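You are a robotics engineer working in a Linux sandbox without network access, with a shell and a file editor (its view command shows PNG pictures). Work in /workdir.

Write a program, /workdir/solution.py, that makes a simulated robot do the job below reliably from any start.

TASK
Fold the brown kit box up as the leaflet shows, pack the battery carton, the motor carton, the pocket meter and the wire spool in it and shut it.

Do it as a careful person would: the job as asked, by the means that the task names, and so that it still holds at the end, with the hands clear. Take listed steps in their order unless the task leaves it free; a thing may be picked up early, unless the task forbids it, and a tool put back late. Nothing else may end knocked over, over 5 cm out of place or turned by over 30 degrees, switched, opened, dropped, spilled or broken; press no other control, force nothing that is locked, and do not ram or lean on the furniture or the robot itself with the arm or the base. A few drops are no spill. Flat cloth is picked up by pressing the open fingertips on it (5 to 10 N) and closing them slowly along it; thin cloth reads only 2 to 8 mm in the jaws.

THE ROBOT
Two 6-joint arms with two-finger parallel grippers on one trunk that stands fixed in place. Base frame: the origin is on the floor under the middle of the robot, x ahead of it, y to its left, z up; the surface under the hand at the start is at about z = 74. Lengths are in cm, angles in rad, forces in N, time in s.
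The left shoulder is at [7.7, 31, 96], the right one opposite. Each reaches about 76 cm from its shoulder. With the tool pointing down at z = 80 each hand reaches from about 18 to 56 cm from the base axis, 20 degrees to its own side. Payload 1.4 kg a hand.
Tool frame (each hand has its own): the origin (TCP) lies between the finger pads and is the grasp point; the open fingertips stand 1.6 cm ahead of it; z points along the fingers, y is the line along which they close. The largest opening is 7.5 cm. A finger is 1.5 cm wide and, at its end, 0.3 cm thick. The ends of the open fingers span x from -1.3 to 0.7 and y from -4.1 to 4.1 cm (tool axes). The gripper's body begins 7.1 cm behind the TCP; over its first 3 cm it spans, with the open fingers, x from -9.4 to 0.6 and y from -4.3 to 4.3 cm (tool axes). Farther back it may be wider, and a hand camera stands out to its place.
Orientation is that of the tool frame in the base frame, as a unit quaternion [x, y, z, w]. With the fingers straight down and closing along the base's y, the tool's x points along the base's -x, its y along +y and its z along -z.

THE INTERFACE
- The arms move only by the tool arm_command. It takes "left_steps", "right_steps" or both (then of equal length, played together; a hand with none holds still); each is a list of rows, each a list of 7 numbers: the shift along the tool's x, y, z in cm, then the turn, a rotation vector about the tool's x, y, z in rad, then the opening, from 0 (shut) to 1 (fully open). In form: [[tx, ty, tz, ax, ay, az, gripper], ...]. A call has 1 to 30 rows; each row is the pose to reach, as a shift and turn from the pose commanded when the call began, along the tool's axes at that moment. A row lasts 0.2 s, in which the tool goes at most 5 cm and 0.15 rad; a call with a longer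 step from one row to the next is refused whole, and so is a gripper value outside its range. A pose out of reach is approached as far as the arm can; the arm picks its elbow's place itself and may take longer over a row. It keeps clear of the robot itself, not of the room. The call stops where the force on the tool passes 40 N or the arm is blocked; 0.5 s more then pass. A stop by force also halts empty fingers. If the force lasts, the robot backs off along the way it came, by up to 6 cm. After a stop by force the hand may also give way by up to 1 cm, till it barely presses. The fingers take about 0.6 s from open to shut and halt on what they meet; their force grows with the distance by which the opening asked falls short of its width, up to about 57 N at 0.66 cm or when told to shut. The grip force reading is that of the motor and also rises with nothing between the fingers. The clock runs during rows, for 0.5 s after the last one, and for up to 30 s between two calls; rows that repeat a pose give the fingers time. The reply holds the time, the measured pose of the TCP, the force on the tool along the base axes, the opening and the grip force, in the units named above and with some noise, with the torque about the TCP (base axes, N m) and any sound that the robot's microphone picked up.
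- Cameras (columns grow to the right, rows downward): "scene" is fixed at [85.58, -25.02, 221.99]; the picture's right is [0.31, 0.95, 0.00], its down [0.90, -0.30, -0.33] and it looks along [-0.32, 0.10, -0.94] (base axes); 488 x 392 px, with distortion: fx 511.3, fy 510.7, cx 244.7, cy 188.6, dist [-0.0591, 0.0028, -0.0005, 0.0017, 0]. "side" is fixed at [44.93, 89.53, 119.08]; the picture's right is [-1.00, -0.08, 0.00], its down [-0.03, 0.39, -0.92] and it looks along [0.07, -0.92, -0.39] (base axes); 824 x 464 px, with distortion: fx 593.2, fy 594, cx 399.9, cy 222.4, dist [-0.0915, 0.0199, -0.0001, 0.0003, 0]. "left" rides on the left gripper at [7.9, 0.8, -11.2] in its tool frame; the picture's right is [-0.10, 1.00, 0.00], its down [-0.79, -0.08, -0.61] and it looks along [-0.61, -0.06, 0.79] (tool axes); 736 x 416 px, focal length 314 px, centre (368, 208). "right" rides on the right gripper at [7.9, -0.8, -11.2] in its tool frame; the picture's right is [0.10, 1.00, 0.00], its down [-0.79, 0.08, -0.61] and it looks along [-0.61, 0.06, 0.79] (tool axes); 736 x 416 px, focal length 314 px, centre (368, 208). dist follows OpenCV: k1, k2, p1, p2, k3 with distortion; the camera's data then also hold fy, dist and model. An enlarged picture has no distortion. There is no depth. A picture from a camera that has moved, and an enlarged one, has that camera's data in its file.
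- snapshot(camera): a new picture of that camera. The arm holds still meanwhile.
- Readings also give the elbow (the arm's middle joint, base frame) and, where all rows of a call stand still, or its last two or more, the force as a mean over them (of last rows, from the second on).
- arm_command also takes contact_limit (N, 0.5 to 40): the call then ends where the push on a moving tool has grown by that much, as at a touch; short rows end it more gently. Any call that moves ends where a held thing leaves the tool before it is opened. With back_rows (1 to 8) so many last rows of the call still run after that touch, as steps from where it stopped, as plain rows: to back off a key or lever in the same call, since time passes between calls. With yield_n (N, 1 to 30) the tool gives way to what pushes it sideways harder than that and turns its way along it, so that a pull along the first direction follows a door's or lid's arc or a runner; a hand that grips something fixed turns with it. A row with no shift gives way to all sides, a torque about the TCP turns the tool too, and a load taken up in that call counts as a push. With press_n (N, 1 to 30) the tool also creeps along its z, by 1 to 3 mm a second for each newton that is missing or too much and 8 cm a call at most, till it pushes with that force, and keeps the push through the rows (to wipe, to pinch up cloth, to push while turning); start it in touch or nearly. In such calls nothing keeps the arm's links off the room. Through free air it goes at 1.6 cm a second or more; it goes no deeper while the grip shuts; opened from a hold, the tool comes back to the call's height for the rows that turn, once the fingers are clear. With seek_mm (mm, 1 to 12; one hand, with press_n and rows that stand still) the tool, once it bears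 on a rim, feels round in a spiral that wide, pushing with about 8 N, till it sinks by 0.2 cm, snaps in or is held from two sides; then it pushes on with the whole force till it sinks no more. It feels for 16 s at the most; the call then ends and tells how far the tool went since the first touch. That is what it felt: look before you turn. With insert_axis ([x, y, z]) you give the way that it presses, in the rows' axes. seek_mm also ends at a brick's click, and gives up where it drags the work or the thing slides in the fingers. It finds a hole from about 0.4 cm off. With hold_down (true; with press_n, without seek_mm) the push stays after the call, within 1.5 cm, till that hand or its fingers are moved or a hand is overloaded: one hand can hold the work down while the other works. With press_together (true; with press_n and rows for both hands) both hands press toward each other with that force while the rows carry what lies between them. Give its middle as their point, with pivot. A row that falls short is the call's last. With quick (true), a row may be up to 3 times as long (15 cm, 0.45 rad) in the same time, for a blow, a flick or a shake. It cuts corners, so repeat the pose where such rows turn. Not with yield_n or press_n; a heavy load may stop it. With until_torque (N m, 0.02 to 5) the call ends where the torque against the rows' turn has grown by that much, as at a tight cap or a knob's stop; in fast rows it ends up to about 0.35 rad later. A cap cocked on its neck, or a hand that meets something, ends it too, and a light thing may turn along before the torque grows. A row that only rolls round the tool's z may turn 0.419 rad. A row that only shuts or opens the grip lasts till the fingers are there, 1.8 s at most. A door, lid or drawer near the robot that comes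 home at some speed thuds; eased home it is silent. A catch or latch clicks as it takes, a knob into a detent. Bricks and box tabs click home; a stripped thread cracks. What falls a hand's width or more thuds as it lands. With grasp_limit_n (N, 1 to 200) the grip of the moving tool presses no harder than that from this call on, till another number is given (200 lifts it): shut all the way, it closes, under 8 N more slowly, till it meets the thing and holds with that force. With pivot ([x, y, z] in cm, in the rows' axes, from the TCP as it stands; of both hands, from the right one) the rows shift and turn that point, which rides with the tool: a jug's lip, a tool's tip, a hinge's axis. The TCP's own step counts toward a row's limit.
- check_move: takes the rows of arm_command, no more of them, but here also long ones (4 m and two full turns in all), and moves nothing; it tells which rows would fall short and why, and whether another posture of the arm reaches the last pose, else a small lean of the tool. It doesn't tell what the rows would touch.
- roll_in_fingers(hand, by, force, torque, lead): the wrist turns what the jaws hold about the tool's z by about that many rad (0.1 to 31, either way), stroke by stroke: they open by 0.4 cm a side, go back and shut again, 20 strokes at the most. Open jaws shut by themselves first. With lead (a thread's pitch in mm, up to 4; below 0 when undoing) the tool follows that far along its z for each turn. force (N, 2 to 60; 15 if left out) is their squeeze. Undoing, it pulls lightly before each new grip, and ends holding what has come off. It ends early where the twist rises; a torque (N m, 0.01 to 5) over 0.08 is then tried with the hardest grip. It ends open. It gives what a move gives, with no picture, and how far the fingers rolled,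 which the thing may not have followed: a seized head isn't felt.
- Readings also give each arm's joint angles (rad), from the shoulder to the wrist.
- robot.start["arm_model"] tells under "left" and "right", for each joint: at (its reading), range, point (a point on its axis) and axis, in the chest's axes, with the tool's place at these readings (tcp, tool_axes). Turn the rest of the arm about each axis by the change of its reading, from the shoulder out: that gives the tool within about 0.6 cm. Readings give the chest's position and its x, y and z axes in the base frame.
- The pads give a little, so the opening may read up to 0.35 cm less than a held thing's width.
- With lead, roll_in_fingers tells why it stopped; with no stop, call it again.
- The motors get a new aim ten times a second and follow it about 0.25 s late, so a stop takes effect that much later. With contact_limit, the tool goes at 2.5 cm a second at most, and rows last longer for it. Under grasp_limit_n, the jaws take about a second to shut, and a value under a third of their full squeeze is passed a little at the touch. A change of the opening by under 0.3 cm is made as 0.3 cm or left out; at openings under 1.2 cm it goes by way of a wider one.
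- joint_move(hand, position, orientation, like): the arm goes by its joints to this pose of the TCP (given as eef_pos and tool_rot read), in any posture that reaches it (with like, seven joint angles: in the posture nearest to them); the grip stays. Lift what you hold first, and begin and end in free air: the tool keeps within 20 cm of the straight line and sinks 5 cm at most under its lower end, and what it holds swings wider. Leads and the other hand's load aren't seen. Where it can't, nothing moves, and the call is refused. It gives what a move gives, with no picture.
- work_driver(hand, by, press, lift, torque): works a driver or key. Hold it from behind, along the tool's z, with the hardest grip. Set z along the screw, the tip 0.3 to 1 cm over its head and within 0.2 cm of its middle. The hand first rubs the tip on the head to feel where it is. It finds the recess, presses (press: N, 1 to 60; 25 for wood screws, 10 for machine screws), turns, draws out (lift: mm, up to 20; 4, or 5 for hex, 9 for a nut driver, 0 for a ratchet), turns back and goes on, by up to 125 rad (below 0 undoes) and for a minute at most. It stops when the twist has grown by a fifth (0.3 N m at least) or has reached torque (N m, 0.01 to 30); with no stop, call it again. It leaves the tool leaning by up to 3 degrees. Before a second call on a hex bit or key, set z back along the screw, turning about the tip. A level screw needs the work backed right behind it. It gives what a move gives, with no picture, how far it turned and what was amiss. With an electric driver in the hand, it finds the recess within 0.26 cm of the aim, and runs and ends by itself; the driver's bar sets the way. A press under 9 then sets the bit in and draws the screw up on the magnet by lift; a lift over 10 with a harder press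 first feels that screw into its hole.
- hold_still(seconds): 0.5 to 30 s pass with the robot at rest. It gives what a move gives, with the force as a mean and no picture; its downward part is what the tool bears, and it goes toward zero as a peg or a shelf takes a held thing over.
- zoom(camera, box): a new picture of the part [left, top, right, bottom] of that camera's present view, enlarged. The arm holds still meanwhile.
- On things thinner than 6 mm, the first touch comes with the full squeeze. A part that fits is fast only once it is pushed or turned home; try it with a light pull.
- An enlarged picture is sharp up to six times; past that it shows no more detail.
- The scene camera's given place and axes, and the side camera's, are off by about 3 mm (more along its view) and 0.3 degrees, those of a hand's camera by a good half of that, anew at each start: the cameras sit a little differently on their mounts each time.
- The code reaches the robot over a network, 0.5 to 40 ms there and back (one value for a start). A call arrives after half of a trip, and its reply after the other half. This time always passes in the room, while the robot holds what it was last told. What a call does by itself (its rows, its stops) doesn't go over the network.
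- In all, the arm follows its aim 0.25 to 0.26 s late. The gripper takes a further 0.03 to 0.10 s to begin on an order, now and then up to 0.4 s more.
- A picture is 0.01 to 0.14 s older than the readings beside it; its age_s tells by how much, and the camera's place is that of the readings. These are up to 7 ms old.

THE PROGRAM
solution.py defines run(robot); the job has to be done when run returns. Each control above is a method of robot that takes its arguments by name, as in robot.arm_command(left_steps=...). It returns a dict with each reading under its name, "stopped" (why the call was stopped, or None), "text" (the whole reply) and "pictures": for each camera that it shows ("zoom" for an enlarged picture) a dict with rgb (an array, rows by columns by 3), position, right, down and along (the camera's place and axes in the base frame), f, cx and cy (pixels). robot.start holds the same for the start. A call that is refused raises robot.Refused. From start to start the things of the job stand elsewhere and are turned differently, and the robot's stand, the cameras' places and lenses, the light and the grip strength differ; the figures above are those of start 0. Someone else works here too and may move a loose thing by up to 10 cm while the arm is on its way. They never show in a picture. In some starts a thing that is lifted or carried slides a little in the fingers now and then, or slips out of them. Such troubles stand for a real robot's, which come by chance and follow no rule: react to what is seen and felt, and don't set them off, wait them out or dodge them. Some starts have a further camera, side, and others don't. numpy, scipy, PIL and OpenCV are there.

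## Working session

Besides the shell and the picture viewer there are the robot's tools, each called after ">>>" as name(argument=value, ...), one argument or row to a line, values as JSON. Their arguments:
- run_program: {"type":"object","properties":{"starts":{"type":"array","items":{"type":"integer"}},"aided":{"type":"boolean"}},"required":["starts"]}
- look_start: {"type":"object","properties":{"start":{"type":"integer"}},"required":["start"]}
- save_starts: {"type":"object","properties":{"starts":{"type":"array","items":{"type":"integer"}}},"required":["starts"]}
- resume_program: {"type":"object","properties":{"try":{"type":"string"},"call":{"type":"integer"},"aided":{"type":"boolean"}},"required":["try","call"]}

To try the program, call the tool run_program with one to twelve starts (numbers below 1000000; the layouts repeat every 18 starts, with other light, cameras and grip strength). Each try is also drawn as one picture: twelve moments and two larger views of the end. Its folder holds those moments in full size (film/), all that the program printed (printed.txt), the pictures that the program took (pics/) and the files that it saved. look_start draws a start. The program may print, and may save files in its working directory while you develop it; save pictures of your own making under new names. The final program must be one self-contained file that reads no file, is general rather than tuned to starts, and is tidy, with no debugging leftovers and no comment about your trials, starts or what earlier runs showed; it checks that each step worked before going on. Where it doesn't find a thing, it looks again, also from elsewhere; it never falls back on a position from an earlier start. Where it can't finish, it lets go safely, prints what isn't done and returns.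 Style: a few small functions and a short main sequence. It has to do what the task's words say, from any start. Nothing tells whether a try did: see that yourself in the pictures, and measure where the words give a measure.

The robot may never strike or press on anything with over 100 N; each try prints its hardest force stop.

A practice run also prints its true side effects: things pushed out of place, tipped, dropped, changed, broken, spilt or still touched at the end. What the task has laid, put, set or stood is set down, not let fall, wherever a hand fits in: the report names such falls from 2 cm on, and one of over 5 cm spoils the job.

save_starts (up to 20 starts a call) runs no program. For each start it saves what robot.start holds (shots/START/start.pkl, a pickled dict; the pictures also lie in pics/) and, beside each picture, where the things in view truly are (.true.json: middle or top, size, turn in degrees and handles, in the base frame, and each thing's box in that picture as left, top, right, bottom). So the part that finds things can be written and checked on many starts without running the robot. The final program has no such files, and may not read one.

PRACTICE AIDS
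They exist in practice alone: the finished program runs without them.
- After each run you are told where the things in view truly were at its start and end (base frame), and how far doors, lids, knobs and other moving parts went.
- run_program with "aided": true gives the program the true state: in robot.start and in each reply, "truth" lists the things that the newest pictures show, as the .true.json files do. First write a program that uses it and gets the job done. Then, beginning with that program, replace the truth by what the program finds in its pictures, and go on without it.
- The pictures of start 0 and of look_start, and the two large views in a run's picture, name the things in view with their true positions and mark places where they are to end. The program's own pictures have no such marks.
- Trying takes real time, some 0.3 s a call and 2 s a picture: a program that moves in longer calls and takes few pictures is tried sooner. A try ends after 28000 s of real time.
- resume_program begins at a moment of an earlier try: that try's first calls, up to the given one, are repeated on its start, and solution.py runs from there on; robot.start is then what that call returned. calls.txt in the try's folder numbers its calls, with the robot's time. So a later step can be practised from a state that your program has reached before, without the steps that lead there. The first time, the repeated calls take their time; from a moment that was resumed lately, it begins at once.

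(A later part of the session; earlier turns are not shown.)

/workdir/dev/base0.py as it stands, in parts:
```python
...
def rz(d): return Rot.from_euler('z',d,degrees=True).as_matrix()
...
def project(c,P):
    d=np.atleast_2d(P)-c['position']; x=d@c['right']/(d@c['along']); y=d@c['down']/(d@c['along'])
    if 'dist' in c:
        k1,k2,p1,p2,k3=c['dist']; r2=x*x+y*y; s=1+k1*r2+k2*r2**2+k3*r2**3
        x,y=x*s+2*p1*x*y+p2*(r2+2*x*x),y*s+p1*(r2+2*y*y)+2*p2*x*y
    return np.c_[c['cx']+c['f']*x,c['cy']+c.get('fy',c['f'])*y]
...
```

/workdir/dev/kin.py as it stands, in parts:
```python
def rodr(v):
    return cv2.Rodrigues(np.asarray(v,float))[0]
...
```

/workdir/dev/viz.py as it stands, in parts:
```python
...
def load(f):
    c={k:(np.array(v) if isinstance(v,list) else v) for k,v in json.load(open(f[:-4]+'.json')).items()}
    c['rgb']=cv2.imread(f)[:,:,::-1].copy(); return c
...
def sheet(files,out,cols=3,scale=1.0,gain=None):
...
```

>>> run_program(
  starts=[14,17,2],
  aided=true,
)

```text
start 14: the program ran to its end; ended at 107 s after 68 calls; force stops 0; side effects: none; picture: runs/004_start14/film.png
truly, at the start (base frame, cm): brown kit box middle [38.2, -7.8, 74.1], turned -159.0 degrees; battery carton middle [39.5, 31.1, 74.8], turned -26.0 degrees; brown kit box inside top [38.2, -8.0, 74.3], turned -159.0 degrees; motor carton middle [60.0, 31.3, 75.1], turned -1.0 degrees; pocket meter middle [28.5, 21.5, 75.0], turned -147.0 degrees; wire spool middle [45.6, 15.0, 75.0], turned 102.0 degrees; brown kit box right front ear middle [23.6, -0.9, 74.1], turned to -0.0 degrees (shut 90.0, open 0.0); brown kit box right side middle [27.9, -11.8, 74.1], turned to 0.0 degrees (shut 90.0, open 0.0); brown kit box front wall middle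 [34.0, 3.0, 74.1], turned to -0.0 degrees (shut 90.0, open 0.0); brown kit box wall top middle [33.0, 5.5, 74.1], turned to -0.0 degrees (shut 90.0, open 0.0); brown kit box inner wall middle [32.0, 8.0, 74.1], turned to 0.0 degrees (shut 90.0, open 0.0); brown kit box right back ear middle [32.1, -22.6, 74.1], turned to 0.0 degrees (shut 90.0, open 0.0); brown kit box left front ear middle [44.2, 7.1, 74.1], turned to -0.0 degrees (shut 90.0, open 0.0); brown kit box back wall middle [42.4, -18.6, 74.1], turned to -0.0 degrees (shut 90.0, open 0.0); brown kit box left side middle [48.5, -3.8, 74.1], turned to 0.0 degrees (shut 90.0, open 0.0); brown kit box left back ear middle [52.6, -14.5, 74.1], turned to 0.0 degrees (shut 90.0, open 0.0)
truly, at the end (base frame, cm): brown kit box middle [38.2, -7.8, 74.1], turned -159.0 degrees; battery carton middle [39.5, 31.1, 74.8], turned -26.0 degrees; brown kit box inside top [38.2, -8.0, 74.3], turned -159.0 degrees; motor carton middle [60.0, 31.3, 75.1], turned -1.0 degrees; pocket meter middle [28.5, 21.5, 75.0], turned -147.0 degrees; wire spool middle [45.6, 15.0, 75.0], turned 102.0 degrees; brown kit box inner wall middle [32.0, 8.0, 74.1], turned to 0.0 degrees (shut 90.0, open 0.0); brown kit box wall top middle [33.0, 5.5, 74.1], turned to -0.0 degrees (shut 90.0, open 0.0); brown kit box left front ear middle [44.2, 7.1, 74.1], turned to -0.0 degrees (shut 90.0, open 0.0); brown kit box front wall middle [34.0, 3.0, 74.1], turned to -0.0 degrees (shut 90.0, open 0.0); brown kit box right front ear middle [23.6, -0.9, 74.1], turned to -0.0 degrees (shut 90.0, open 0.0); brown kit box right lid wing middle [37.1, -32.9, 74.1], turned to 0.0 degrees (shut 90.0, open 0.0); brown kit box left side middle [48.5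, -3.8, 74.1], turned to 0.0 degrees (shut 90.0, open 0.0); brown kit box lid flap middle [50.3, -38.8, 74.1], turned to 0.0 degrees (shut 90.0, open 0.0); brown kit box right side middle [27.9, -11.8, 74.1], turned to 0.0 degrees (shut 90.0, open 0.0); brown kit box right back ear middle [32.1, -22.6, 74.1], turned to 0.0 degrees (shut 90.0, open 0.0)
truly, parts that move: brown kit box right front ear turns from 90 (shut) to 0 (open) degrees: -0 at the start, -0 to -0 on the way, -0 at the end; brown kit box right side turns from 90 (shut) to 0 (open) degrees: 0 at the start, 0 to 0 on the way, 0 at the end; brown kit box front wall turns from 90 (shut) to 0 (open) degrees: -0 at the start, -0 to -0 on the way, -0 at the end; brown kit box wall top turns from 90 (shut) to 0 (open) degrees: -0 at the start, -0 to -0 on the way, -0 at the end; brown kit box inner wall turns from 90 (shut) to 0 (open) degrees: 0 at the start, 0 to 0 on the way, 0 at the end; brown kit box right back ear turns from 90 (shut) to 0 (open) degrees: 0 at the start, 0 to 0 on the way, 0 at the end; brown kit box left front ear turns from 90 (shut) to 0 (open) degrees: -0 at the start, -0 to -0 on the way, -0 at the end; brown kit box back wall turns from 90 (shut) to 0 (open) degrees: -0 at the start, -0 to -0 on the way, -0 at the end
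t err [-0.01 -0.08  0.31] rerr [-0.36  0.14  0.19] dq [-0.06 -0.15 -0.47  0.37 -0.3   0.12] fk [ 0.01 -0.01  0.02] [-0.04 -0.01 -0.05] [-1.4, 4.0, -0.1] []
left err [ 0.02 -0.09  0.12] rerr [-0.21 -0.2   0.03] dq [ 0.06 -0.3   0.14 -0.2  -0.11  0.12] fk [-0.01 -0.   -0.01] [-0.03 -0.01  0.04] [-1.1, 0.8, 0.9] []
left err [0.13 0.02 0.13] rerr [-0.28  0.17 -0.08] dq [-0.19 -0.02 -0.23  0.12 -0.37 -0.3 ] fk [-0.06 -0.03 -0.  ] [-0.06 -0.   -0.04] [4.5, -4.3, 0.5] []
left err [ 0.03  0.   -0.15] rerr [0.08 0.14 0.2 ] dq [-0.12  0.33 -0.27  0.17 -0.07  0.2 ] fk [ 0.04  0.02 -0.  ] [0.   0.03 0.05] [0.8, -1.6, -0.8] []
left err [-0.02 -0.02  0.18] rerr [-0.13 -0.14 -0.24] dq [ 0.11 -0.26 -0.06  0.02  0.05 -0.15] fk [ 0.03 -0.06  0.03] [-0.04 -0.16 -0.  ] [0.6, 0.6, -0.2] []
left err [-0.03  0.02 -0.13] rerr [-0.22  0.51  0.25] dq [-0.17  0.3  -0.27  0.22 -0.56  0.2 ] fk [-0.01 -0.02 -0.03] [0.04 0.06 0.07] [2.2, -2.4, 1.5] []
left err [-0.1   0.05 -0.28] rerr [ 0.4   0.07 -0.33] dq [ 0.07  0.27 -0.09  0.16  0.21 -0.22] fk [0.05 0.01 0.06] [-0.02 -0.03  0.09] [0.2, -1.6, 0.1] []
left err [ 0.01  0.04 -0.15] rerr [0.25 0.49 0.2 ] dq [-0.14  0.66 -0.66  0.55 -0.24  0.07] fk [ 0.01 -0.02 -0.02] [0.02 0.04 0.02] [1.9, -2.2, 0.5] []
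left err [-0.05 -0.02 -0.12] rerr [0.33 0.09 0.06] dq [ 0.07  0.33 -0.16  0.23  0.09  0.11] fk [-0.    0.05 -0.05] [-0.02  0.1   0.  ] [0.8, -0.6, 0.3] []
left err [0.08 0.06 0.24] rerr [-0.12 -0.26  0.45] dq [-0.01 -0.37  0.26 -0.11  0.15  0.22] fk [-0.07 -0.03 -0.07] [-0.01  0.09 -0.19] [-0.4, 1.5, 0.9] []
left err [-0.06 -0.02  0.08] rerr [-0.03 -0.02  0.11] dq [ 0.12 -0.15  0.02  0.05 -0.1   0.18] fk [-0.   -0.07  0.02] [-0.04  0.07 -0.08] [-1.4, 0.9, 0.5] []
left err [-0.08 -0.06 -0.1 ] rerr [-0.31  0.2  -0.26] dq [ 0.07  0.2   0.04 -0.05 -0.28 -0.29] fk [-0.   -0.01 -0.01] [ 0.09 -0.01 -0.07] [-1.0, 0.6, 0.3] []
left err [-0.03 -0.02  0.22] rerr [-0.39  0.28 -0.16] dq [-0.13 -0.24 -0.06  0.07 -0.48 -0.28] fk [ 0.01 -0.02  0.  ] [ 0.    0.03 -0.01] [-0.8, 1.4, 0.0] []
left err [-0.02 -0.07  0.21] rerr [ 0.1  -0.15 -0.27] dq [ 0.12 -0.03 -0.45  0.44  0.04 -0.06] fk [-0.01 -0.01 -0.  ] [-0.1   0.07  0.09] [-2.9, 1.1, -0.1] []
left err [ 0.   -0.05  0.2 ] rerr [-0.36  0.03 -0.2 ] dq [-0.11 -0.36  0.22 -0.21 -0.25 -0.18] fk [0.04 0.02 0.01] [-0.05 -0.03  0.12] [-1.8, 1.9, -0.7] []
left err [ 0.04 -0.1   0.21] rerr [-0.38 -0.22  0.25] dq [-0.03 -0.15 -0.12 -0.13 -0.1   0.19] fk [ 0.04 -0.01 -0.07] [ 0.07  0.02 -0.03] [-0.2, -1.2, 1.6] []

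start 17: the program ran to its end; ended at 105 s after 68 calls; force stops 0; side effects: none; picture: runs/004_start17/film.png
truly, at the start (base frame, cm): brown kit box middle [40.8, 5.0, 74.1], turned -178.0 degrees; battery carton middle [63.6, 24.4, 74.8], turned -121.0 degrees; brown kit box inside top [40.9, 4.9, 74.3], turned -178.0 degrees; motor carton middle [29.4, 28.1, 75.1], turned -89.0 degrees; pocket meter middle [60.7, 7.6, 75.0], turned 176.0 degrees; wire spool middle [37.8, 31.6, 75.0], turned 59.0 degrees; brown kit box right back ear middle [30.1, -6.8, 74.1], turned to 0.0 degrees (shut 90.0, open 0.0); brown kit box right side middle [29.8, 4.7, 74.1], turned to 0.0 degrees (shut 90.0, open 0.0); brown kit box right front ear middle [29.5, 16.5, 74.1], turned to -0.0 degrees (shut 90.0, open 0.0); brown kit box inner wall middle [40.4, 22.0, 74.1], turned to 0.0 degrees (shut 90.0, open 0.0); brown kit box wall top middle [40.5, 19.3, 74.1], turned to -0.0 degrees (shut 90.0, open 0.0); brown kit box front wall middle [40.5, 16.6, 74.1], turned to -0.0 degrees (shut 90.0, open 0.0); brown kit box back wall middle [41.2, -6.5, 74.1], turned to -0.0 degrees (shut 90.0, open 0.0); brown kit box right lid wing middle [31.4, -18.2, 74.1], turned to 0.0 degrees (shut 90.0, open 0.0); brown kit box lid middle [41.5, -17.6, 74.1], turned to 0.0 degrees (shut 90.0, open 0.0); brown kit box left front ear middle [51.6, 17.1, 74.1], turned to -0.0 degrees (shut 90.0, open 0.0)
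truly, at the end (base frame, cm): brown kit box middle [40.8, 5.0, 74.1], turned -178.0 degrees; battery carton middle [63.6, 24.4, 74.8], turned -121.0 degrees; brown kit box inside top [40.9, 4.9, 74.3], turned -178.0 degrees; motor carton middle [29.4, 28.1, 75.1], turned -89.0 degrees; pocket meter middle [60.7, 7.6, 75.0], turned 176.0 degrees; wire spool middle [37.8, 31.6, 75.0], turned 59.0 degrees; brown kit box right front ear middle [29.5, 16.5, 74.1], turned to -0.0 degrees (shut 90.0, open 0.0); brown kit box wall top middle [40.5, 19.3, 74.1], turned to -0.0 degrees (shut 90.0, open 0.0); brown kit box inner wall middle [40.4, 22.0, 74.1], turned to 0.0 degrees (shut 90.0, open 0.0); brown kit box front wall middle [40.5, 16.6, 74.1], turned to -0.0 degrees (shut 90.0, open 0.0); brown kit box right side middle [29.8, 4.7, 74.1], turned to 0.0 degrees (shut 90.0, open 0.0); brown kit box left front ear middle [51.6, 17.1, 74.1], turned to -0.0 degrees (shut 90.0, open 0.0); brown kit box left side middle [51.9, 5.3, 74.1], turned to 0.0 degrees (shut 90.0, open 0.0); brown kit box right back ear middle [30.1, -6.8, 74.1], turned to 0.0 degrees (shut 90.0, open 0.0); brown kit box back wall middle [41.2, -6.5, 74.1], turned to -0.0 degrees (shut 90.0, open 0.0); brown kit box left back ear middle [52.2, -6.2, 74.1], turned to 0.0 degrees (shut 90.0, open 0.0)
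truly, parts that move: brown kit box right back ear turns from 90 (shut) to 0 (open) degrees: 0 at the start, 0 to 0 on the way, 0 at the end; brown kit box right side turns from 90 (shut) to 0 (open) degrees: 0 at the start, 0 to 0 on the way, 0 at the end; brown kit box right front ear turns from 90 (shut) to 0 (open) degrees: -0 at the start, -0 to -0 on the way, -0 at the end; brown kit box inner wall turns from 90 (shut) to 0 (open) degrees: 0 at the start, 0 to 0 on the way, 0 at the end; brown kit box wall top turns from 90 (shut) to 0 (open) degrees: -0 at the start, -0 to -0 on the way, -0 at the end; brown kit box front wall turns from 90 (shut) to 0 (open) degrees: -0 at the start, -0 to -0 on the way, -0 at the end; brown kit box back wall turns from 90 (shut) to 0 (open) degrees: -0 at the start, -0 to -0 on the way, -0 at the end; brown kit box right lid wing turns from 90 (shut) to 0 (open) degrees: 0 at the start, 0 to 0 on the way, 0 at the end
.18 0.17] rerr [-0.15  0.15 -0.04] dq [-0.31 -0.49  0.37 -0.12 -0.17 -0.42] fk [-0.02  0.01  0.01] [-0.01 -0.05 -0.04] [-1.4, 2.1, -0.1] []
left err [-0.07  0.01 -0.13] rerr [-0.    0.04  0.29] dq [ 0.04  0.01  0.35 -0.46  0.17  0.38] fk [ 0.03  0.01 -0.  ] [ 0.01 -0.09  0.08] [0.8, -1.1, 0.4] []
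left err [-0.03 -0.06  0.14] rerr [-0.19  0.03  0.11] dq [-0.   -0.23  0.17 -0.05 -0.26  0.06] fk [-0.03  0.01 -0.05] [-0.08  0.03 -0.02] [-2.5, 1.0, 0.8] []
left err [-0.01  0.02  0.  ] rerr [ 0.12 -0.25 -0.33] dq [ 0.07 -0.15  0.19 -0.14  0.13 -0.25] fk [-0.   -0.02 -0.  ] [-0.08  0.02  0.01] [2.0, 0.2, -0.3] []
left err [ 0.05  0.06 -0.03] rerr [-0.26 -0.11 -0.1 ] dq [-0.12  0.05  0.04 -0.11 -0.18 -0.24] fk [-0.02 -0.01 -0.01] [0.04 0.04 0.02] [-1.9, 0.4, -0.3] []
left err [-0.16  0.09 -0.33] rerr [ 0.08  0.77 -0.14] dq [-0.14  0.54  0.09  0.01 -0.53 -0.26] fk [-0.   -0.02 -0.01] [ 0.04  0.07 -0.04] [3.5, -1.8, -1.9] []
left err [-0.01 -0.01  0.06] rerr [-0.29 -0.3  -0.06] dq [-0.01 -0.41  0.49 -0.51  0.01 -0.09] fk [ 0.02  0.02 -0.  ] [ 0.02 -0.02 -0.02] [-0.9, 1.2, -0.8] []
left err [0.1  0.1  0.16] rerr [-0.14 -0.19  0.08] dq [-0.18 -0.14 -0.09  0.13 -0.03 -0.09] fk [-0.02 -0.   -0.03] [0.06 0.12 0.01] [-2.4, 0.7, -0.8] []
left err [-0.07  0.02 -0.1 ] rerr [0.1  0.19 0.2 ] dq [-0.08  0.12  0.11  0.07 -0.14  0.16] fk [-0.02  0.06  0.01] [-0.    0.06  0.07] [1.3, -0.2, -1.4] []
left err [ 0.05 -0.12  0.29] rerr [-0.03  0.13 -0.26] dq [ 0.08  0.04 -0.84  0.6  -0.11 -0.24] fk [-0.03 -0.05  0.02] [-0.15 -0.1  -0.05] [-1.3, 2.2, 0.1] []
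left err [-0.03  0.09 -0.21] rerr [ 0.05 -0.23  0.31] dq [-0.03 -0.04  0.62 -0.77  0.12  0.23] fk [ 0.   -0.02 -0.01] [-0.04 -0.01 -0.06] [1.8, -0.4, -0.7] []
left err [-0.07  0.05  0.07] rerr [ 0.03 -0.39 -0.37] dq [ 0.05 -0.51  0.76 -0.54  0.23 -0.17] fk [-0.01  0.02 -0.05] [0.12 0.02 0.16] [-2.8, 0.2, 0.2] []
left err [-0.07 -0.23  0.1 ] rerr [-0.26 -0.22  0.16] dq [ 0.24 -0.16  0.15 -0.37 -0.03  0.35] fk [ 0.03 -0.   -0.04] [ 0.03 -0.03 -0.05] [0.0, 0.1, -0.2] []
left err [-0.12  0.05 -0.13] rerr [ 0.06  0.22 -0.06] dq [ 0.01  0.13  0.22 -0.13 -0.11 -0.05] fk [ 0.01  0.   -0.04] [ 0.03 -0.01 -0.04] [0.5, -0.4, -2.2] []
left err [ 0.02 -0.07  0.14] rerr [-0.06 -0.39 -0.19] dq [ 0.14 -0.23  0.16 -0.27  0.12 -0.06] fk [ 0.    0.01 -0.09] [ 0.1   0.02 -0.01] [-1.0, -0.5, 0.0] []
left err [ 0.02  0.1  -0.25] rerr [0.02 0.19 0.22] dq [-0.13  0.17  0.2  -0.34 -0.17 -0.03] fk [ 0.01 -0.07  0.02] [-0.12 -0.04 -0.11] [2.3, -1.6, 0.1] []

start 2: the program ran to its end; ended at 97 s after 68 calls; force stops 0; side effects: none; picture: runs/004_start2/film.png
truly, at the start (base frame, cm): brown kit box middle [38.2, -5.9, 74.1], turned 150.0 degrees; battery carton middle [38.7, 26.8, 74.8], turned -158.0 degrees; brown kit box inside top [38.1, -6.0, 74.3], turned 150.0 degrees; motor carton middle [66.0, 28.5, 75.1], turned 178.0 degrees; pocket meter middle [30.0, 33.0, 75.0], turned -50.0 degrees; wire spool middle [54.7, 14.3, 75.0], turned 92.0 degrees; brown kit box right side middle [28.5, -0.4, 74.1], turned to 0.0 degrees (shut 90.0, open 0.0); brown kit box right back ear middle [22.9, -10.4, 74.1], turned to 0.0 degrees (shut 90.0, open 0.0); brown kit box right front ear middle [34.4, 9.8, 74.1], turned to -0.0 degrees (shut 90.0, open 0.0); brown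 kit box back wall middle [32.4, -15.9, 74.1], turned to -0.0 degrees (shut 90.0, open 0.0); brown kit box front wall middle [43.9, 4.2, 74.1], turned to -0.0 degrees (shut 90.0, open 0.0); brown kit box wall top middle [45.3, 6.6, 74.1], turned to -0.0 degrees (shut 90.0, open 0.0); brown kit box inner wall middle [46.6, 8.9, 74.1], turned to -0.0 degrees (shut 90.0, open 0.0); brown kit box right lid wing middle [18.0, -20.8, 74.1], turned to 0.0 degrees (shut 90.0, open 0.0); brown kit box left side middle [47.8, -11.3, 74.1], turned to 0.0 degrees (shut 90.0, open 0.0); brown kit box lid middle [27.0, -25.5, 74.1], turned to 0.0 degrees (shut 90.0, open 0.0)
truly, at the end (base frame, cm): brown kit box middle [38.2, -5.9, 74.1], turned 150.0 degrees; battery carton middle [38.7, 26.8, 74.8], turned -158.0 degrees; brown kit box inside top [38.1, -6.0, 74.3], turned 150.0 degrees; motor carton middle [66.0, 28.5, 75.1], turned 178.0 degrees; pocket meter middle [30.0, 33.0, 75.0], turned -50.0 degrees; wire spool middle [54.7, 14.3, 75.0], turned 92.0 degrees; brown kit box right front ear middle [34.4, 9.8, 74.1], turned to -0.0 degrees (shut 90.0, open 0.0); brown kit box inner wall middle [46.6, 8.9, 74.1], turned to -0.0 degrees (shut 90.0, open 0.0); brown kit box wall top middle [45.3, 6.6, 74.1], turned to -0.0 degrees (shut 90.0, open 0.0); brown kit box front wall middle [43.9, 4.2, 74.1], turned to -0.0 degrees (shut 90.0, open 0.0); brown kit box right side middle [28.5, -0.4, 74.1], turned to 0.0 degrees (shut 90.0, open 0.0); brown kit box lid flap middle [21.7, -34.7, 74.1], turned to 0.0 degrees (shut 90.0, open 0.0); brown kit box left front ear middle [53.6, -1.1, 74.1], turned to -0.0 degrees (shut 90.0, open 0.0); brown kit box left lid wing middle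 [35.5, -30.8, 74.1], turned to 0.0 degrees (shut 90.0, open 0.0); brown kit box lid middle [27.0, -25.5, 74.1], turned to 0.0 degrees (shut 90.0, open 0.0); brown kit box right back ear middle [22.9, -10.4, 74.1], turned to 0.0 degrees (shut 90.0, open 0.0)
truly, parts that move: brown kit box right side turns from 90 (shut) to 0 (open) degrees: 0 at the start, 0 to 0 on the way, 0 at the end; brown kit box right back ear turns from 90 (shut) to 0 (open) degrees: 0 at the start, 0 to 0 on the way, 0 at the end; brown kit box right front ear turns from 90 (shut) to 0 (open) degrees: -0 at the start, -0 to -0 on the way, -0 at the end; brown kit box back wall turns from 90 (shut) to 0 (open) degrees: -0 at the start, -0 to -0 on the way, -0 at the end; brown kit box front wall turns from 90 (shut) to 0 (open) degrees: -0 at the start, -0 to -0 on the way, -0 at the end; brown kit box wall top turns from 90 (shut) to 0 (open) degrees: -0 at the start, -0 to -0 on the way, -0 at the end; brown kit box inner wall turns from 90 (shut) to 0 (open) degrees: -0 at the start, -0 to -0 on the way, -0 at the end; brown kit box right lid wing turns from 90 (shut) to 0 (open) degrees: 0 at the start, 0 to 0 on the way, 0 at the end
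r [-0.08  0.1   0.16] rerr [-0.21  0.2   0.2 ] dq [-0.07 -0.51  0.47 -0.   -0.37  0.02] fk [-0.05  0.01 -0.  ] [-0.01  0.1  -0.17] [-1.4, 2.0, -0.2] []
left err [0.17 0.12 0.06] rerr [ 0.14 -0.35  0.06] dq [-0.07 -0.1  -0.14 -0.04  0.31 -0.01] fk [-0.02 -0.03  0.02] [ 0.04 -0.03 -0.08] [-3.8, 0.2, -0.1] []
left err [-0.23 -0.06  0.17] rerr [-0.21  0.31  0.07] dq [ 0.15 -0.33  0.18  0.1  -0.34  0.16] fk [ 0.01  0.03 -0.02] [ 0.01 -0.02 -0.05] [-1.8, 3.9, 0.1] []
left err [-0.26  0.02 -0.15] rerr [ 0.25  0.31 -0.16] dq [ 0.32  0.03  0.08  0.32 -0.12  0.32] fk [-0.   -0.    0.03] [-0.06 -0.02  0.04] [-0.1, -1.3, 0.2] []
left err [0.1  0.03 0.12] rerr [ 0.01 -0.04 -0.15] dq [-0.05  0.08 -0.35  0.41  0.16 -0.28] fk [-0.03  0.04 -0.05] [ 0.19 -0.04 -0.04] [1.7, -1.8, 0.1] []
left err [0.03 0.07 0.11] rerr [-0.33  0.08  0.09] dq [-0.2  -0.52  0.7  -0.37 -0.28 -0.06] fk [-0.    0.04 -0.02] [0.02 0.04 0.03] [0.6, -0.8, -0.3] []
left err [-0.11 -0.02 -0.24] rerr [ 0.32 -0.03 -0.08] dq [ 0.27  0.16  0.28 -0.27  0.28  0.07] fk [-0.05 -0.01 -0.03] [ 0.01 -0.02 -0.09] [1.0, -1.4, 0.4] []
left err [ 0.04 -0.41  0.16] rerr [-0.41 -0.15  0.07] dq [ 0.2   0.11 -0.69  0.2  -0.14  0.43] fk [0.01 0.06 0.01] [ 0.04 -0.04  0.16] [-0.1, 0.6, -0.3] []
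left err [-0.09 -0.09  0.21] rerr [-0.35 -0.05 -0.32] dq [ 0.14 -0.59  0.49 -0.37 -0.05 -0.23] fk [0.01 0.01 0.02] [-0.04 -0.09 -0.04] [-2.4, 3.4, -0.8] []
left err [-0.19 -0.03 -0.09] rerr [ 0.03  0.41 -0.3 ] dq [ 0.06  0.04  0.06  0.25 -0.28 -0.12] fk [-0.02  0.05 -0.03] [0.12 0.01 0.02] [1.0, -1.7, 0.0] []
left err [0.06 0.14 0.23] rerr [-0.26  0.26 -0.04] dq [-0.2  -0.76  0.76 -0.28 -0.27 -0.24] fk [-0.02 -0.    0.02] [-0.03 -0.08  0.04] [-1.2, 2.9, -0.4] []
left err [-0.1   0.1  -0.15] rerr [0.18 0.21 0.17] dq [ 0.07  0.04  0.35 -0.11  0.07  0.13] fk [-0.04  0.02 -0.03] [ 0.06 -0.05 -0.09] [1.6, -1.2, -0.9] []
left err [0.09 0.02 0.26] rerr [ 0.14 -0.22  0.19] dq [-0.   -0.3  -0.25  0.25  0.16  0.21] fk [ 0.02 -0.02  0.04] [-0.03 -0.03 -0.04] [-9.0, 1.4, -0.1] []
left err [-0.19 -0.03  0.1 ] rerr [-0.32 -0.05 -0.05] dq [ 0.15 -0.56  0.57 -0.37 -0.13  0.2 ] fk [ 0.04 -0.02  0.06] [-0.1  -0.07  0.09] [0.0, 0.4, 0.2] []
left err [-0.11 -0.05  0.17] rerr [-0.04 -0.36  0.06] dq [ 0.34 -0.52  0.34 -0.1   0.35  0.33] fk [-0.04 -0.02  0.04] [ 0.02 -0.08 -0.05] [-2.0, 1.4, -0.2] []
left err [ 0.07 -0.06  0.14] rerr [-0.05 -0.24 -0.18] dq [ 0.03 -0.02 -0.27  0.1   0.07 -0.09] fk [ 0.01  0.01 -0.02] [-0.03  0.03  0.06] [-2.7, 1.0, 0.5] []
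```

```bash
cd /workdir; ls runs; cat runs/*_start14/printed.txt
```

```text
002_start2
003_start3
004_start14
004_start17
004_start2
right err [0.01 0.15 0.16] rerr [ 0.21 -0.35 -0.09] dq [ 0.24 -0.35  0.07 -0.14  0.2   0.35] fk [ 0.   -0.03 -0.03] [-0.09  0.06 -0.05] [-1.2, 0.8, 1.3] []
right err [-0.   -0.05 -0.  ] rerr [ 0.13  0.1  -0.27] dq [-0.1  -0.08  0.18 -0.09 -0.21  0.16] fk [-0.04 -0.01 -0.05] [ 0.02  0.02 -0.01] [-0.5, -3.1, -0.6] []
right err [-0.07  0.08 -0.13] rerr [-0.21 -0.03 -0.06] dq [ 0.28  0.33 -0.04 -0.02  0.16  0.34] fk [-0.02  0.02 -0.  ] [0.06 0.   0.04] [-0.5, 2.5, -0.3] []
right err [-0.07 -0.06  0.06] rerr [-0.21 -0.04 -0.15] dq [ 0.08 -0.22  0.22  0.05  0.15  0.33] fk [-0.06  0.   -0.03] [ 0.01  0.15 -0.07] [-3.1, 0.1, -0.7] []
right err [0.05 0.03 0.07] rerr [ 0.32 -0.02 -0.17] dq [-0.14 -0.14  0.04 -0.09 -0.14  0.1 ] fk [-0.01 -0.04 -0.02] [-0.09 -0.   -0.06] [-0.5, -1.1, 0.5] []
right err [-0.03  0.06  0.11] rerr [ 0.51  0.19 -0.11] dq [-0.02 -0.51  0.35 -0.35 -0.33 -0.05] fk [0.   0.   0.03] [ 0.05 -0.07  0.07] [1.1, 5.1, -0.4] []
right err [-0.06 -0.02 -0.19] rerr [-0.48  0.28  0.22] dq [ 0.11  0.56 -0.27  0.25  0.23 -0.13] fk [ 0.   -0.02 -0.02] [-0.06  0.06  0.05] [2.7, 2.8, 0.4] []
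right err [0.   0.01 0.13] rerr [-0.13 -0.34  0.02] dq [ 0.05 -0.37  0.3  -0.25  0.23  0.07] fk [ 0.01 -0.03 -0.03] [ 0.04 -0.03 -0.02] [-2.2, -0.8, 0.7] []
right err [0.02 0.03 0.07] rerr [ 0.15 -0.25  0.13] dq [-0.   -0.58  0.71 -0.56 -0.03 -0.14] fk [ 0.02 -0.01  0.06] [ 0.09 -0.07 -0.  ] [-5.4, -3.5, -0.6] []
right err [-0.03  0.03 -0.05] rerr [-0.11  0.34 -0.39] dq [-0.01  0.32 -0.31  0.39 -0.06  0.42] fk [-0.01 -0.01  0.01] [-0.03 -0.06 -0.03] [2.7, 1.9, -0.5] []
right err [-0.04 -0.    0.07] rerr [ 0.34 -0.06 -0.21] dq [ 0.02 -0.39  0.4  -0.29 -0.17  0.24] fk [-0.03  0.05  0.  ] [ 0.04 -0.03 -0.  ] [-0.6, -1.7, 0.2] []
right err [-0.01 -0.12 -0.15] rerr [-0.16  0.56  0.05] dq [-0.27  0.37 -0.11  0.36 -0.34 -0.23] fk [-0.04 -0.08 -0.08] [-0.23  0.08 -0.02] [0.6, 1.1, -0.7] []
right err [-0.02  0.01  0.02] rerr [ 0.02 -0.11 -0.11] dq [ 0.03 -0.23  0.25 -0.17  0.09  0.2 ] fk [-0.   -0.    0.02] [-0.07  0.02 -0.05] [-5.4, -0.9, 0.2] []
right err [-0.03  0.03 -0.18] rerr [ 0.08  0.52 -0.39] dq [-0.1   0.6  -0.31  0.21 -0.24  0.29] fk [ 0.02 -0.01 -0.02] [-0.09  0.07 -0.03] [2.3, 0.7, 1.4] []
right err [-0.05 -0.07  0.16] rerr [0.14 0.03 0.18] dq [-0.04 -0.43  0.44 -0.12 -0.02 -0.21] fk [ 0.01 -0.02 -0.02] [-0.04 -0.05 -0.02] [-1.4, -2.9, -0.9] []
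right err [ 0.1  -0.05  0.12] rerr [-0.01 -0.08 -0.17] dq [-0.07 -0.08 -0.21  0.16  0.05  0.09] fk [-0.01  0.01  0.01] [-0.02 -0.02  0.01] [-2.0, 0.6, 0.3] []
left err [-0.01 -0.08  0.31] rerr [-0.36  0.14  0.19] dq [-0.06 -0.15 -0.47  0.37 -0.3   0.12] fk [ 0.01 -0.01  0.02] [-0.04 -0.01 -0.05] [-1.4, 4.0, -0.1] []
left err [ 0.02 -0.09  0.12] rerr [-0.21 -0.2   0.03] dq [ 0.06 -0.3   0.14 -0.2  -0.11  0.12] fk [-0.01 -0.   -0.01] [-0.03 -0.01  0.04] [-1.1, 0.8, 0.9] []
left err [0.13 0.02 0.13] rerr [-0.28  0.17 -0.08] dq [-0.19 -0.02 -0.23  0.12 -0.37 -0.3 ] fk [-0.06 -0.03 -0.  ] [-0.06 -0.   -0.04] [4.5, -4.3, 0.5] []
left err [ 0.03  0.   -0.15] rerr [0.08 0.14 0.2 ] dq [-0.12  0.33 -0.27  0.17 -0.07  0.2 ] fk [ 0.04  0.02 -0.  ] [0.   0.03 0.05] [0.8, -1.6, -0.8] []
left err [-0.02 -0.02  0.18] rerr [-0.13 -0.14 -0.24] dq [ 0.11 -0.26 -0.06  0.02  0.05 -0.15] fk [ 0.03 -0.06  0.03] [-0.04 -0.16 -0.  ] [0.6, 0.6, -0.2] []
left err [-0.03  0.02 -0.13] rerr [-0.22  0.51  0.25] dq [-0.17  0.3  -0.27  0.22 -0.56  0.2 ] fk [-0.01 -0.02 -0.03] [0.04 0.06 0.07] [2.2, -2.4, 1.5] []
left err [-0.1   0.05 -0.28] rerr [ 0.4   0.07 -0.33] dq [ 0.07  0.27 -0.09  0.16  0.21 -0.22] fk [0.05 0.01 0.06] [-0.02 -0.03  0.09] [0.2, -1.6, 0.1] []
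left err [ 0.01  0.04 -0.15] rerr [0.25 0.49 0.2 ] dq [-0.14  0.66 -0.66  0.55 -0.24  0.07] fk [ 0.01 -0.02 -0.02] [0.02 0.04 0.02] [1.9, -2.2, 0.5] []
left err [-0.05 -0.02 -0.12] rerr [0.33 0.09 0.06] dq [ 0.07  0.33 -0.16  0.23  0.09  0.11] fk [-0.    0.05 -0.05] [-0.02  0.1   0.  ] [0.8, -0.6, 0.3] []
left err [0.08 0.06 0.24] rerr [-0.12 -0.26  0.45] dq [-0.01 -0.37  0.26 -0.11  0.15  0.22] fk [-0.07 -0.03 -0.07] [-0.01  0.09 -0.19] [-0.4, 1.5, 0.9] []
left err [-0.06 -0.02  0.08] rerr [-0.03 -0.02  0.11] dq [ 0.12 -0.15  0.02  0.05 -0.1   0.18] fk [-0.   -0.07  0.02] [-0.04  0.07 -0.08] [-1.4, 0.9, 0.5] []
left err [-0.08 -0.06 -0.1 ] rerr [-0.31  0.2  -0.26] dq [ 0.07  0.2   0.04 -0.05 -0.28 -0.29] fk [-0.   -0.01 -0.01] [ 0.09 -0.01 -0.07] [-1.0, 0.6, 0.3] []
left err [-0.03 -0.02  0.22] rerr [-0.39  0.28 -0.16] dq [-0.13 -0.24 -0.06  0.07 -0.48 -0.28] fk [ 0.01 -0.02  0.  ] [ 0.    0.03 -0.01] [-0.8, 1.4, 0.0] []
left err [-0.02 -0.07  0.21] rerr [ 0.1  -0.15 -0.27] dq [ 0.12 -0.03 -0.45  0.44  0.04 -0.06] fk [-0.01 -0.01 -0.  ] [-0.1   0.07  0.09] [-2.9, 1.1, -0.1] []
left err [ 0.   -0.05  0.2 ] rerr [-0.36  0.03 -0.2 ] dq [-0.11 -0.36  0.22 -0.21 -0.25 -0.18] fk [0.04 0.02 0.01] [-0.05 -0.03  0.12] [-1.8, 1.9, -0.7] []
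left err [ 0.04 -0.1   0.21] rerr [-0.38 -0.22  0.25] dq [-0.03 -0.15 -0.12 -0.13 -0.1   0.19] fk [ 0.04 -0.01 -0.07] [ 0.07  0.02 -0.03] [-0.2, -1.2, 1.6] []
```

```bash
cd /workdir; cat > dev/outline.py <<'EOF'
import numpy as np
HALF=[(0,19.27),(3.02,19.27),(3.2,19.58),(6.33,19.58),(6.5,19.27),(8.08,19.27),(8.38,14.08),(8.77,14.08),(8.77,8.92),(8.96,8.92),(8.96,14.82),(12.23,14.82),(13.24,12.88),(13.24,8.92),(13.44,8.92),(13.44,-8.92),(13.24,-8.92),(13.24,-12.38),(12.23,-14.35),(8.96,-14.35),(8.96,-8.92),(8.65,-8.92),(8.65,-14.04),(8.27,-14.04),(8.27,-14.62),(8.9,-14.75),(10.0,-15.4),(10.75,-16.3),(12.2,-18.98),(12.2,-29.06),(8.27,-30.58),(8.27,-31.3),(7.67,-31.3),(6.54,-35.25),(0,-35.25)]
OUT=np.array(HALF[1:-1]+[(-x,y) for x,y in HALF[-2:0:-1]])
EOF
cat > tmp/v.py <<'EOF'
import sys;sys.path.insert(0,'dev')
from viz import *
from outline import *
import pickle
log,start=pickle.load(open('runs/004_start14/cal.pkl','rb'))
T={t['name']:t for t in start['truth']};box=T['brown kit box']; c=np.array(box['centre']); RB=rz(box['yaw']+180)
fs=[]
for k in (0,3,6,18,21,24):
    p=log[k]['pic'];im=p['rgb'][:,:,::-1].copy()
    uv=project(p,c+np.c_[OUT,np.full(len(OUT),.15)]@RB.T)
    cv2.polylines(im,[uv.astype(np.int32)],True,(0,0,255))
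    cv2.imwrite(f'tmp/_{k}.png',im);fs.append(f'tmp/_{k}.png')
sheet(fs,'tmp/a.png',2)
EOF
python3 tmp/v.py
```

```text
(no output)
```

View /workdir/tmp/a.png

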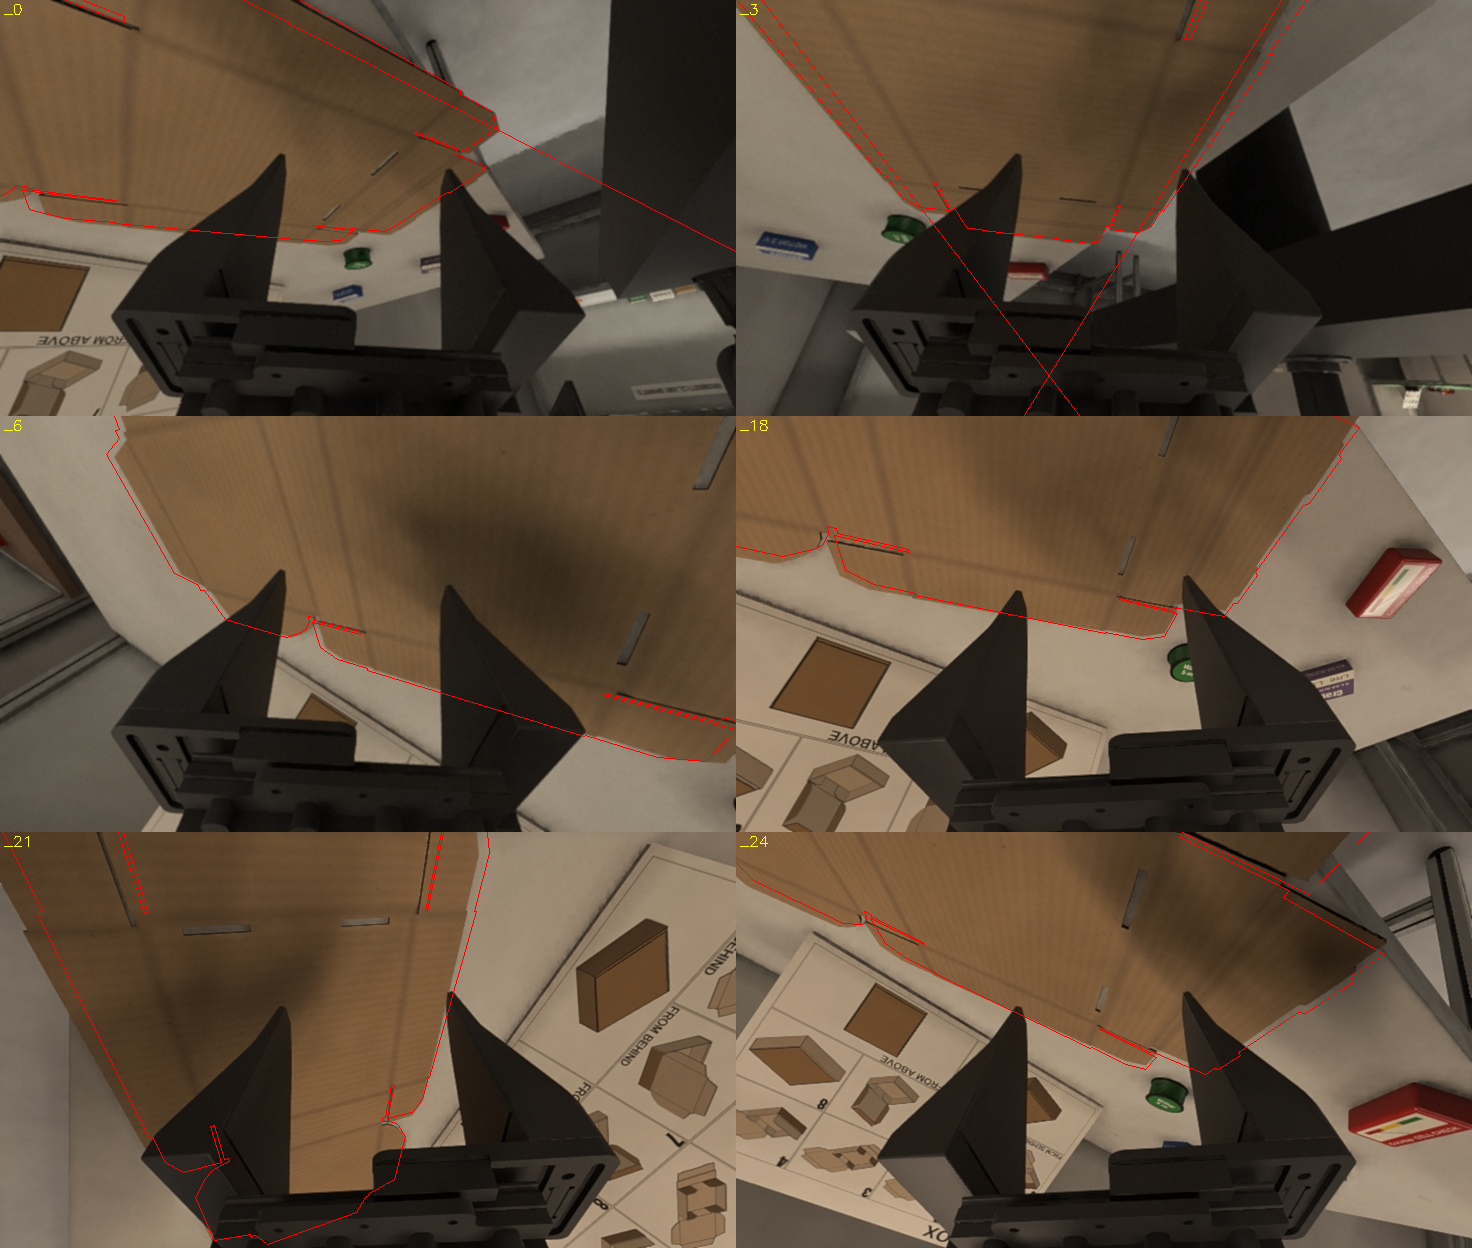

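```bash
cd /workdir; cat > dev/fitcal.py <<'EOF'
import sys;sys.path.insert(0,'/workdir/dev')
from viz import *
from outline import *
import pickle
exec(open('/workdir/dev/base0.py').read());exec(open('/workdir/dev/kin.py').read())
from scipy.optimize import least_squares
def samples(step=.4):
    P=[];N=[]
    for a,b in zip(OUT,np.roll(OUT,-1,0)):
        L=np.linalg.norm(b-a)
        if L<1.2: continue
        d=(b-a)/L;n=np.array([-d[1],d[0]])
        for t in np.arange(.4,L-.3,step):
            p=a+d*t
            if cv2.pointPolygonTest(OUT.astype(np.float32),tuple(p+n*.7),False)>0: continue
            P.append(p);N.append(n)
    return np.c_[P,np.zeros(len(P))],np.c_[N,np.zeros(len(P))]
SP,SN=samples()
def cam_with(c,x):
    Q=rodr(x[:3]);d=dict(c);d['position']=c['position']+x[3:6]
    for k in('right','down','along'): d[k]=Q@c[k]
    return d
def measure(c,f,P,N,rng):
    H,W=f.shape[:2]
    uv=project(c,P);T=np.cross(N,[0,0,1.]);t=project(c,P+.05*T)-uv;n=np.c_[-t[:,1],t[:,0]];n/=np.linalg.norm(n,axis=1)[:,None]
    n*=np.sign(((project(c,P+.05*N)-uv)*n).sum(1))[:,None]
    s=np.arange(-rng-4,rng+4.1,.5)
    X=(uv[:,None]+s[None,:,None]*n[:,None]).astype(np.float32)
    v=cv2.remap(f,X[...,0],X[...,1],cv2.INTER_LINEAR)
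    ok=((P-c['position'])@c['along']>3)&(X[...,0].min(1)>0)&(X[...,0].max(1)<W-1)&(X[...,1].min(1)>0)&(X[...,1].max(1)<H-1)
    br=(v[...,0]-v[...,2])/(v[...,0]+v[...,2]+20)
    g=br[:,:-8]-br[:,8:]; g[(v[:,:-8,0]<45)|(v[:,8:,0]<45)]=0
    g=g[:,4:-4];k=g.argmax(1);r=np.arange(len(k))
    ok&=g[r,k]>.1
    idx=k[:,None]+8+np.arange(-4,5); gg=np.clip(br[r[:,None],idx-1]-br[r[:,None],idx+1],0,None)**2
    off=(gg*s[idx]).sum(1)/(gg.sum(1)+1e-9)
    return uv+off[:,None]*n,n,ok
def fitpic(c,O,RB):
    f=cv2.GaussianBlur(c['rgb'].astype(np.float32),(0,0),.8)
    x=np.zeros(6);N=SN@RB.T
    for rng,pr in((25,1),(15,.5),(8,.2),(4,.05),(3,.05)):
        P=O+SP@RB.T;P[:,2]=np.where(((c['position']-P)*N).sum(1)>0,74.0,74.28)
        m,n,ok=measure(cam_with(c,x),f,P,N,rng)
        res=lambda x:np.r_[((project(cam_with(c,x),P[ok])-m[ok])*n[ok]).sum(1),x[:3]*50*pr,x[3:]*2*pr]
        s=least_squares(res,x,loss='cauchy',f_scale=rng/5);x=s.x
    return x,P[ok],m[ok],n[ok],np.median(np.abs(s.fun)),np.sqrt(np.diag(np.linalg.inv(s.jac.T@s.jac)))
if __name__=='__main__':
  for st in(14,17,2):
    log,start=pickle.load(open(f'runs/004_start{st}/cal.pkl','rb'))
    T={t['name']:t for t in start['truth']};box=T['brown kit box']; O=np.array(box['centre']); RB=rz(box['yaw']+180)
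    for L in log:
        c=L['pic'];x,P,m,n,med,sd=fitpic(c,O,RB)
        L.update(x=x,P=P,m=m,n=n,sd=sd,med=med)
        tcp=c['position']+x[3:]+rodr(x[:3])@(L['p']-c['position'])
        if st==14: print(L['h'][0],len(P),'%.2f'%med,'rot',np.degrees(x[:3]),'tool',np.degrees(L['R'].T@x[:3]),'tcp',tcp-L['p'],'sd%.1f'%np.degrees(sd[:3].max()))
    pickle.dump((log,start),open(f'tmp/cal{st}.pkl','wb'))
EOF
python3 dev/fitcal.py
```

```text
r 155 0.13 rot [-0.81  0.43 -0.77] tool [0.55 0.74 0.77] tcp [-0.08 -0.44  0.22] sd0.2
r 88 0.06 rot [-1.03 -0.66 -1.32] tool [0.28 1.41 1.08] tcp [ 0.13 -0.17  0.03] sd0.5
r 98 0.08 rot [-0.75 -0.11 -0.93] tool [-0.71  0.83  0.48] tcp [-0.13 -0.43  0.1 ] sd0.5
r 154 0.08 rot [-0.68  0.7  -0.86] tool [-0.5   0.35  1.15] tcp [-0.06 -0.5   0.32] sd0.2
r 133 0.06 rot [-0.98  0.4  -0.99] tool [-0.3   0.99  1.02] tcp [ 0.27 -0.55  0.26] sd0.3
r 107 0.11 rot [-0.85 -1.34 -1.41] tool [0.37 1.76 1.13] tcp [ 0.22 -0.49 -0.41] sd0.5
r 121 0.07 rot [-0.82 -0.49 -1.12] tool [1.   0.17 1.07] tcp [ 0.38 -0.    0.02] sd0.2
r 121 0.07 rot [-0.69  0.37 -0.83] tool [0.4  0.29 1.02] tcp [ 0.33 -0.16  0.28] sd0.4
r 145 0.08 rot [-0.63 -0.17 -1.19] tool [ 0.56 -0.05  1.23] tcp [ 0.46 -0.21  0.16] sd0.1
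r 185 0.10 rot [-0.67 -0.19 -1.34] tool [0.71 0.27 1.3 ] tcp [ 0.23 -0.16  0.19] sd0.1
r 137 0.09 rot [-0.87 -0.59 -1.17] tool [0.94 0.75 1.02] tcp [ 0.2  -0.2  -0.14] sd0.3
r 233 0.12 rot [-1.13 -0.27 -1.19] tool [ 1.24 -0.89  0.68] tcp [ 0.44 -0.53 -0.06] sd0.1
r 83 0.08 rot [-0.6   0.36 -1.1 ] tool [ 0.49 -0.29  1.17] tcp [ 0.27 -0.3   0.23] sd0.5
r 167 0.08 rot [-0.57  0.21 -1.15] tool [0.18 0.15 1.28] tcp [ 0.28 -0.2   0.33] sd0.2
r 156 0.12 rot [-1.26 -0.44 -1.22] tool [ 0.68 -1.08  1.28] tcp [ 0.72 -0.43 -0.14] sd0.2
r 115 0.06 rot [-0.22  0.7  -1.07] tool [0.38 0.22 1.23] tcp [ 0.18 -0.17  0.36] sd0.5
l 155 0.05 rot [ 1.34 -1.26 -1.26] tool [-1.58 -0.08  1.57] tcp [ 0.25  0.45 -0.39] sd0.3
l 226 0.09 rot [ 0.65 -1.48 -1.58] tool [-1.11  1.18  1.57] tcp [ 0.39  0.17 -0.34] sd0.1
l 124 0.07 rot [ 1.54 -0.68 -1.4 ] tool [-0.57 -1.53  1.46] tcp [-0.01  0.27 -0.32] sd0.5
l 168 0.11 rot [ 1.58 -1.44 -1.05] tool [-0.86  0.97  1.99] tcp [ 0.44  0.28 -0.11] sd0.1
l 199 0.11 rot [ 1.34 -1.32 -1.35] tool [-1.68 -0.02  1.6 ] tcp [ 0.13  0.26 -0.43] sd0.1
l 133 0.07 rot [ 1.31 -0.69 -1.31] tool [-1.23  0.2   1.54] tcp [ 0.43  0.31 -0.09] sd0.7
l 210 0.09 rot [ 1.44 -1.32 -1.53] tool [-1.36 -1.2   1.7 ] tcp [-0.13  0.26 -0.6 ] sd0.1
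l 159 0.10 rot [ 1.2  -1.12 -1.44] tool [-1.62 -0.36  1.42] tcp [ 0.34  0.42 -0.32] sd0.2
l 151 0.07 rot [ 1.77 -0.92 -0.88] tool [-0.22 -1.31  1.73] tcp [ 0.08  0.4  -0.27] sd0.2
l 185 0.06 rot [ 1.47 -1.5  -1.  ] tool [-1.63 -0.17  1.65] tcp [ 0.26  0.56 -0.46] sd0.1
l 194 0.10 rot [ 0.92 -1.45 -1.5 ] tool [-1.32  0.86  1.65] tcp [ 0.23  0.25 -0.36] sd0.1
l 228 0.10 rot [ 1.16 -1.06 -1.66] tool [-1.29 -0.86  1.67] tcp [-0.01  0.19 -0.3 ] sd0.1
l 253 0.09 rot [ 1.51 -1.25 -1.53] tool [-0.43 -1.73  1.73] tcp [-0.05  0.37 -0.45] sd0.1
l 209 0.10 rot [ 0.9  -1.26 -1.6 ] tool [-1.58  0.01  1.56] tcp [ 0.26  0.13 -0.38] sd0.1
l 207 0.09 rot [ 1.48 -1.24 -1.5 ] tool [-0.73 -1.71  1.59] tcp [ 0.03  0.37 -0.5 ] sd0.1
l 95 0.30 rot [-3.98  1.37  0.85] tool [ 3.96 -1.61 -0.44] tcp [ 1.6   0.94 -0.06] sd0.7
```

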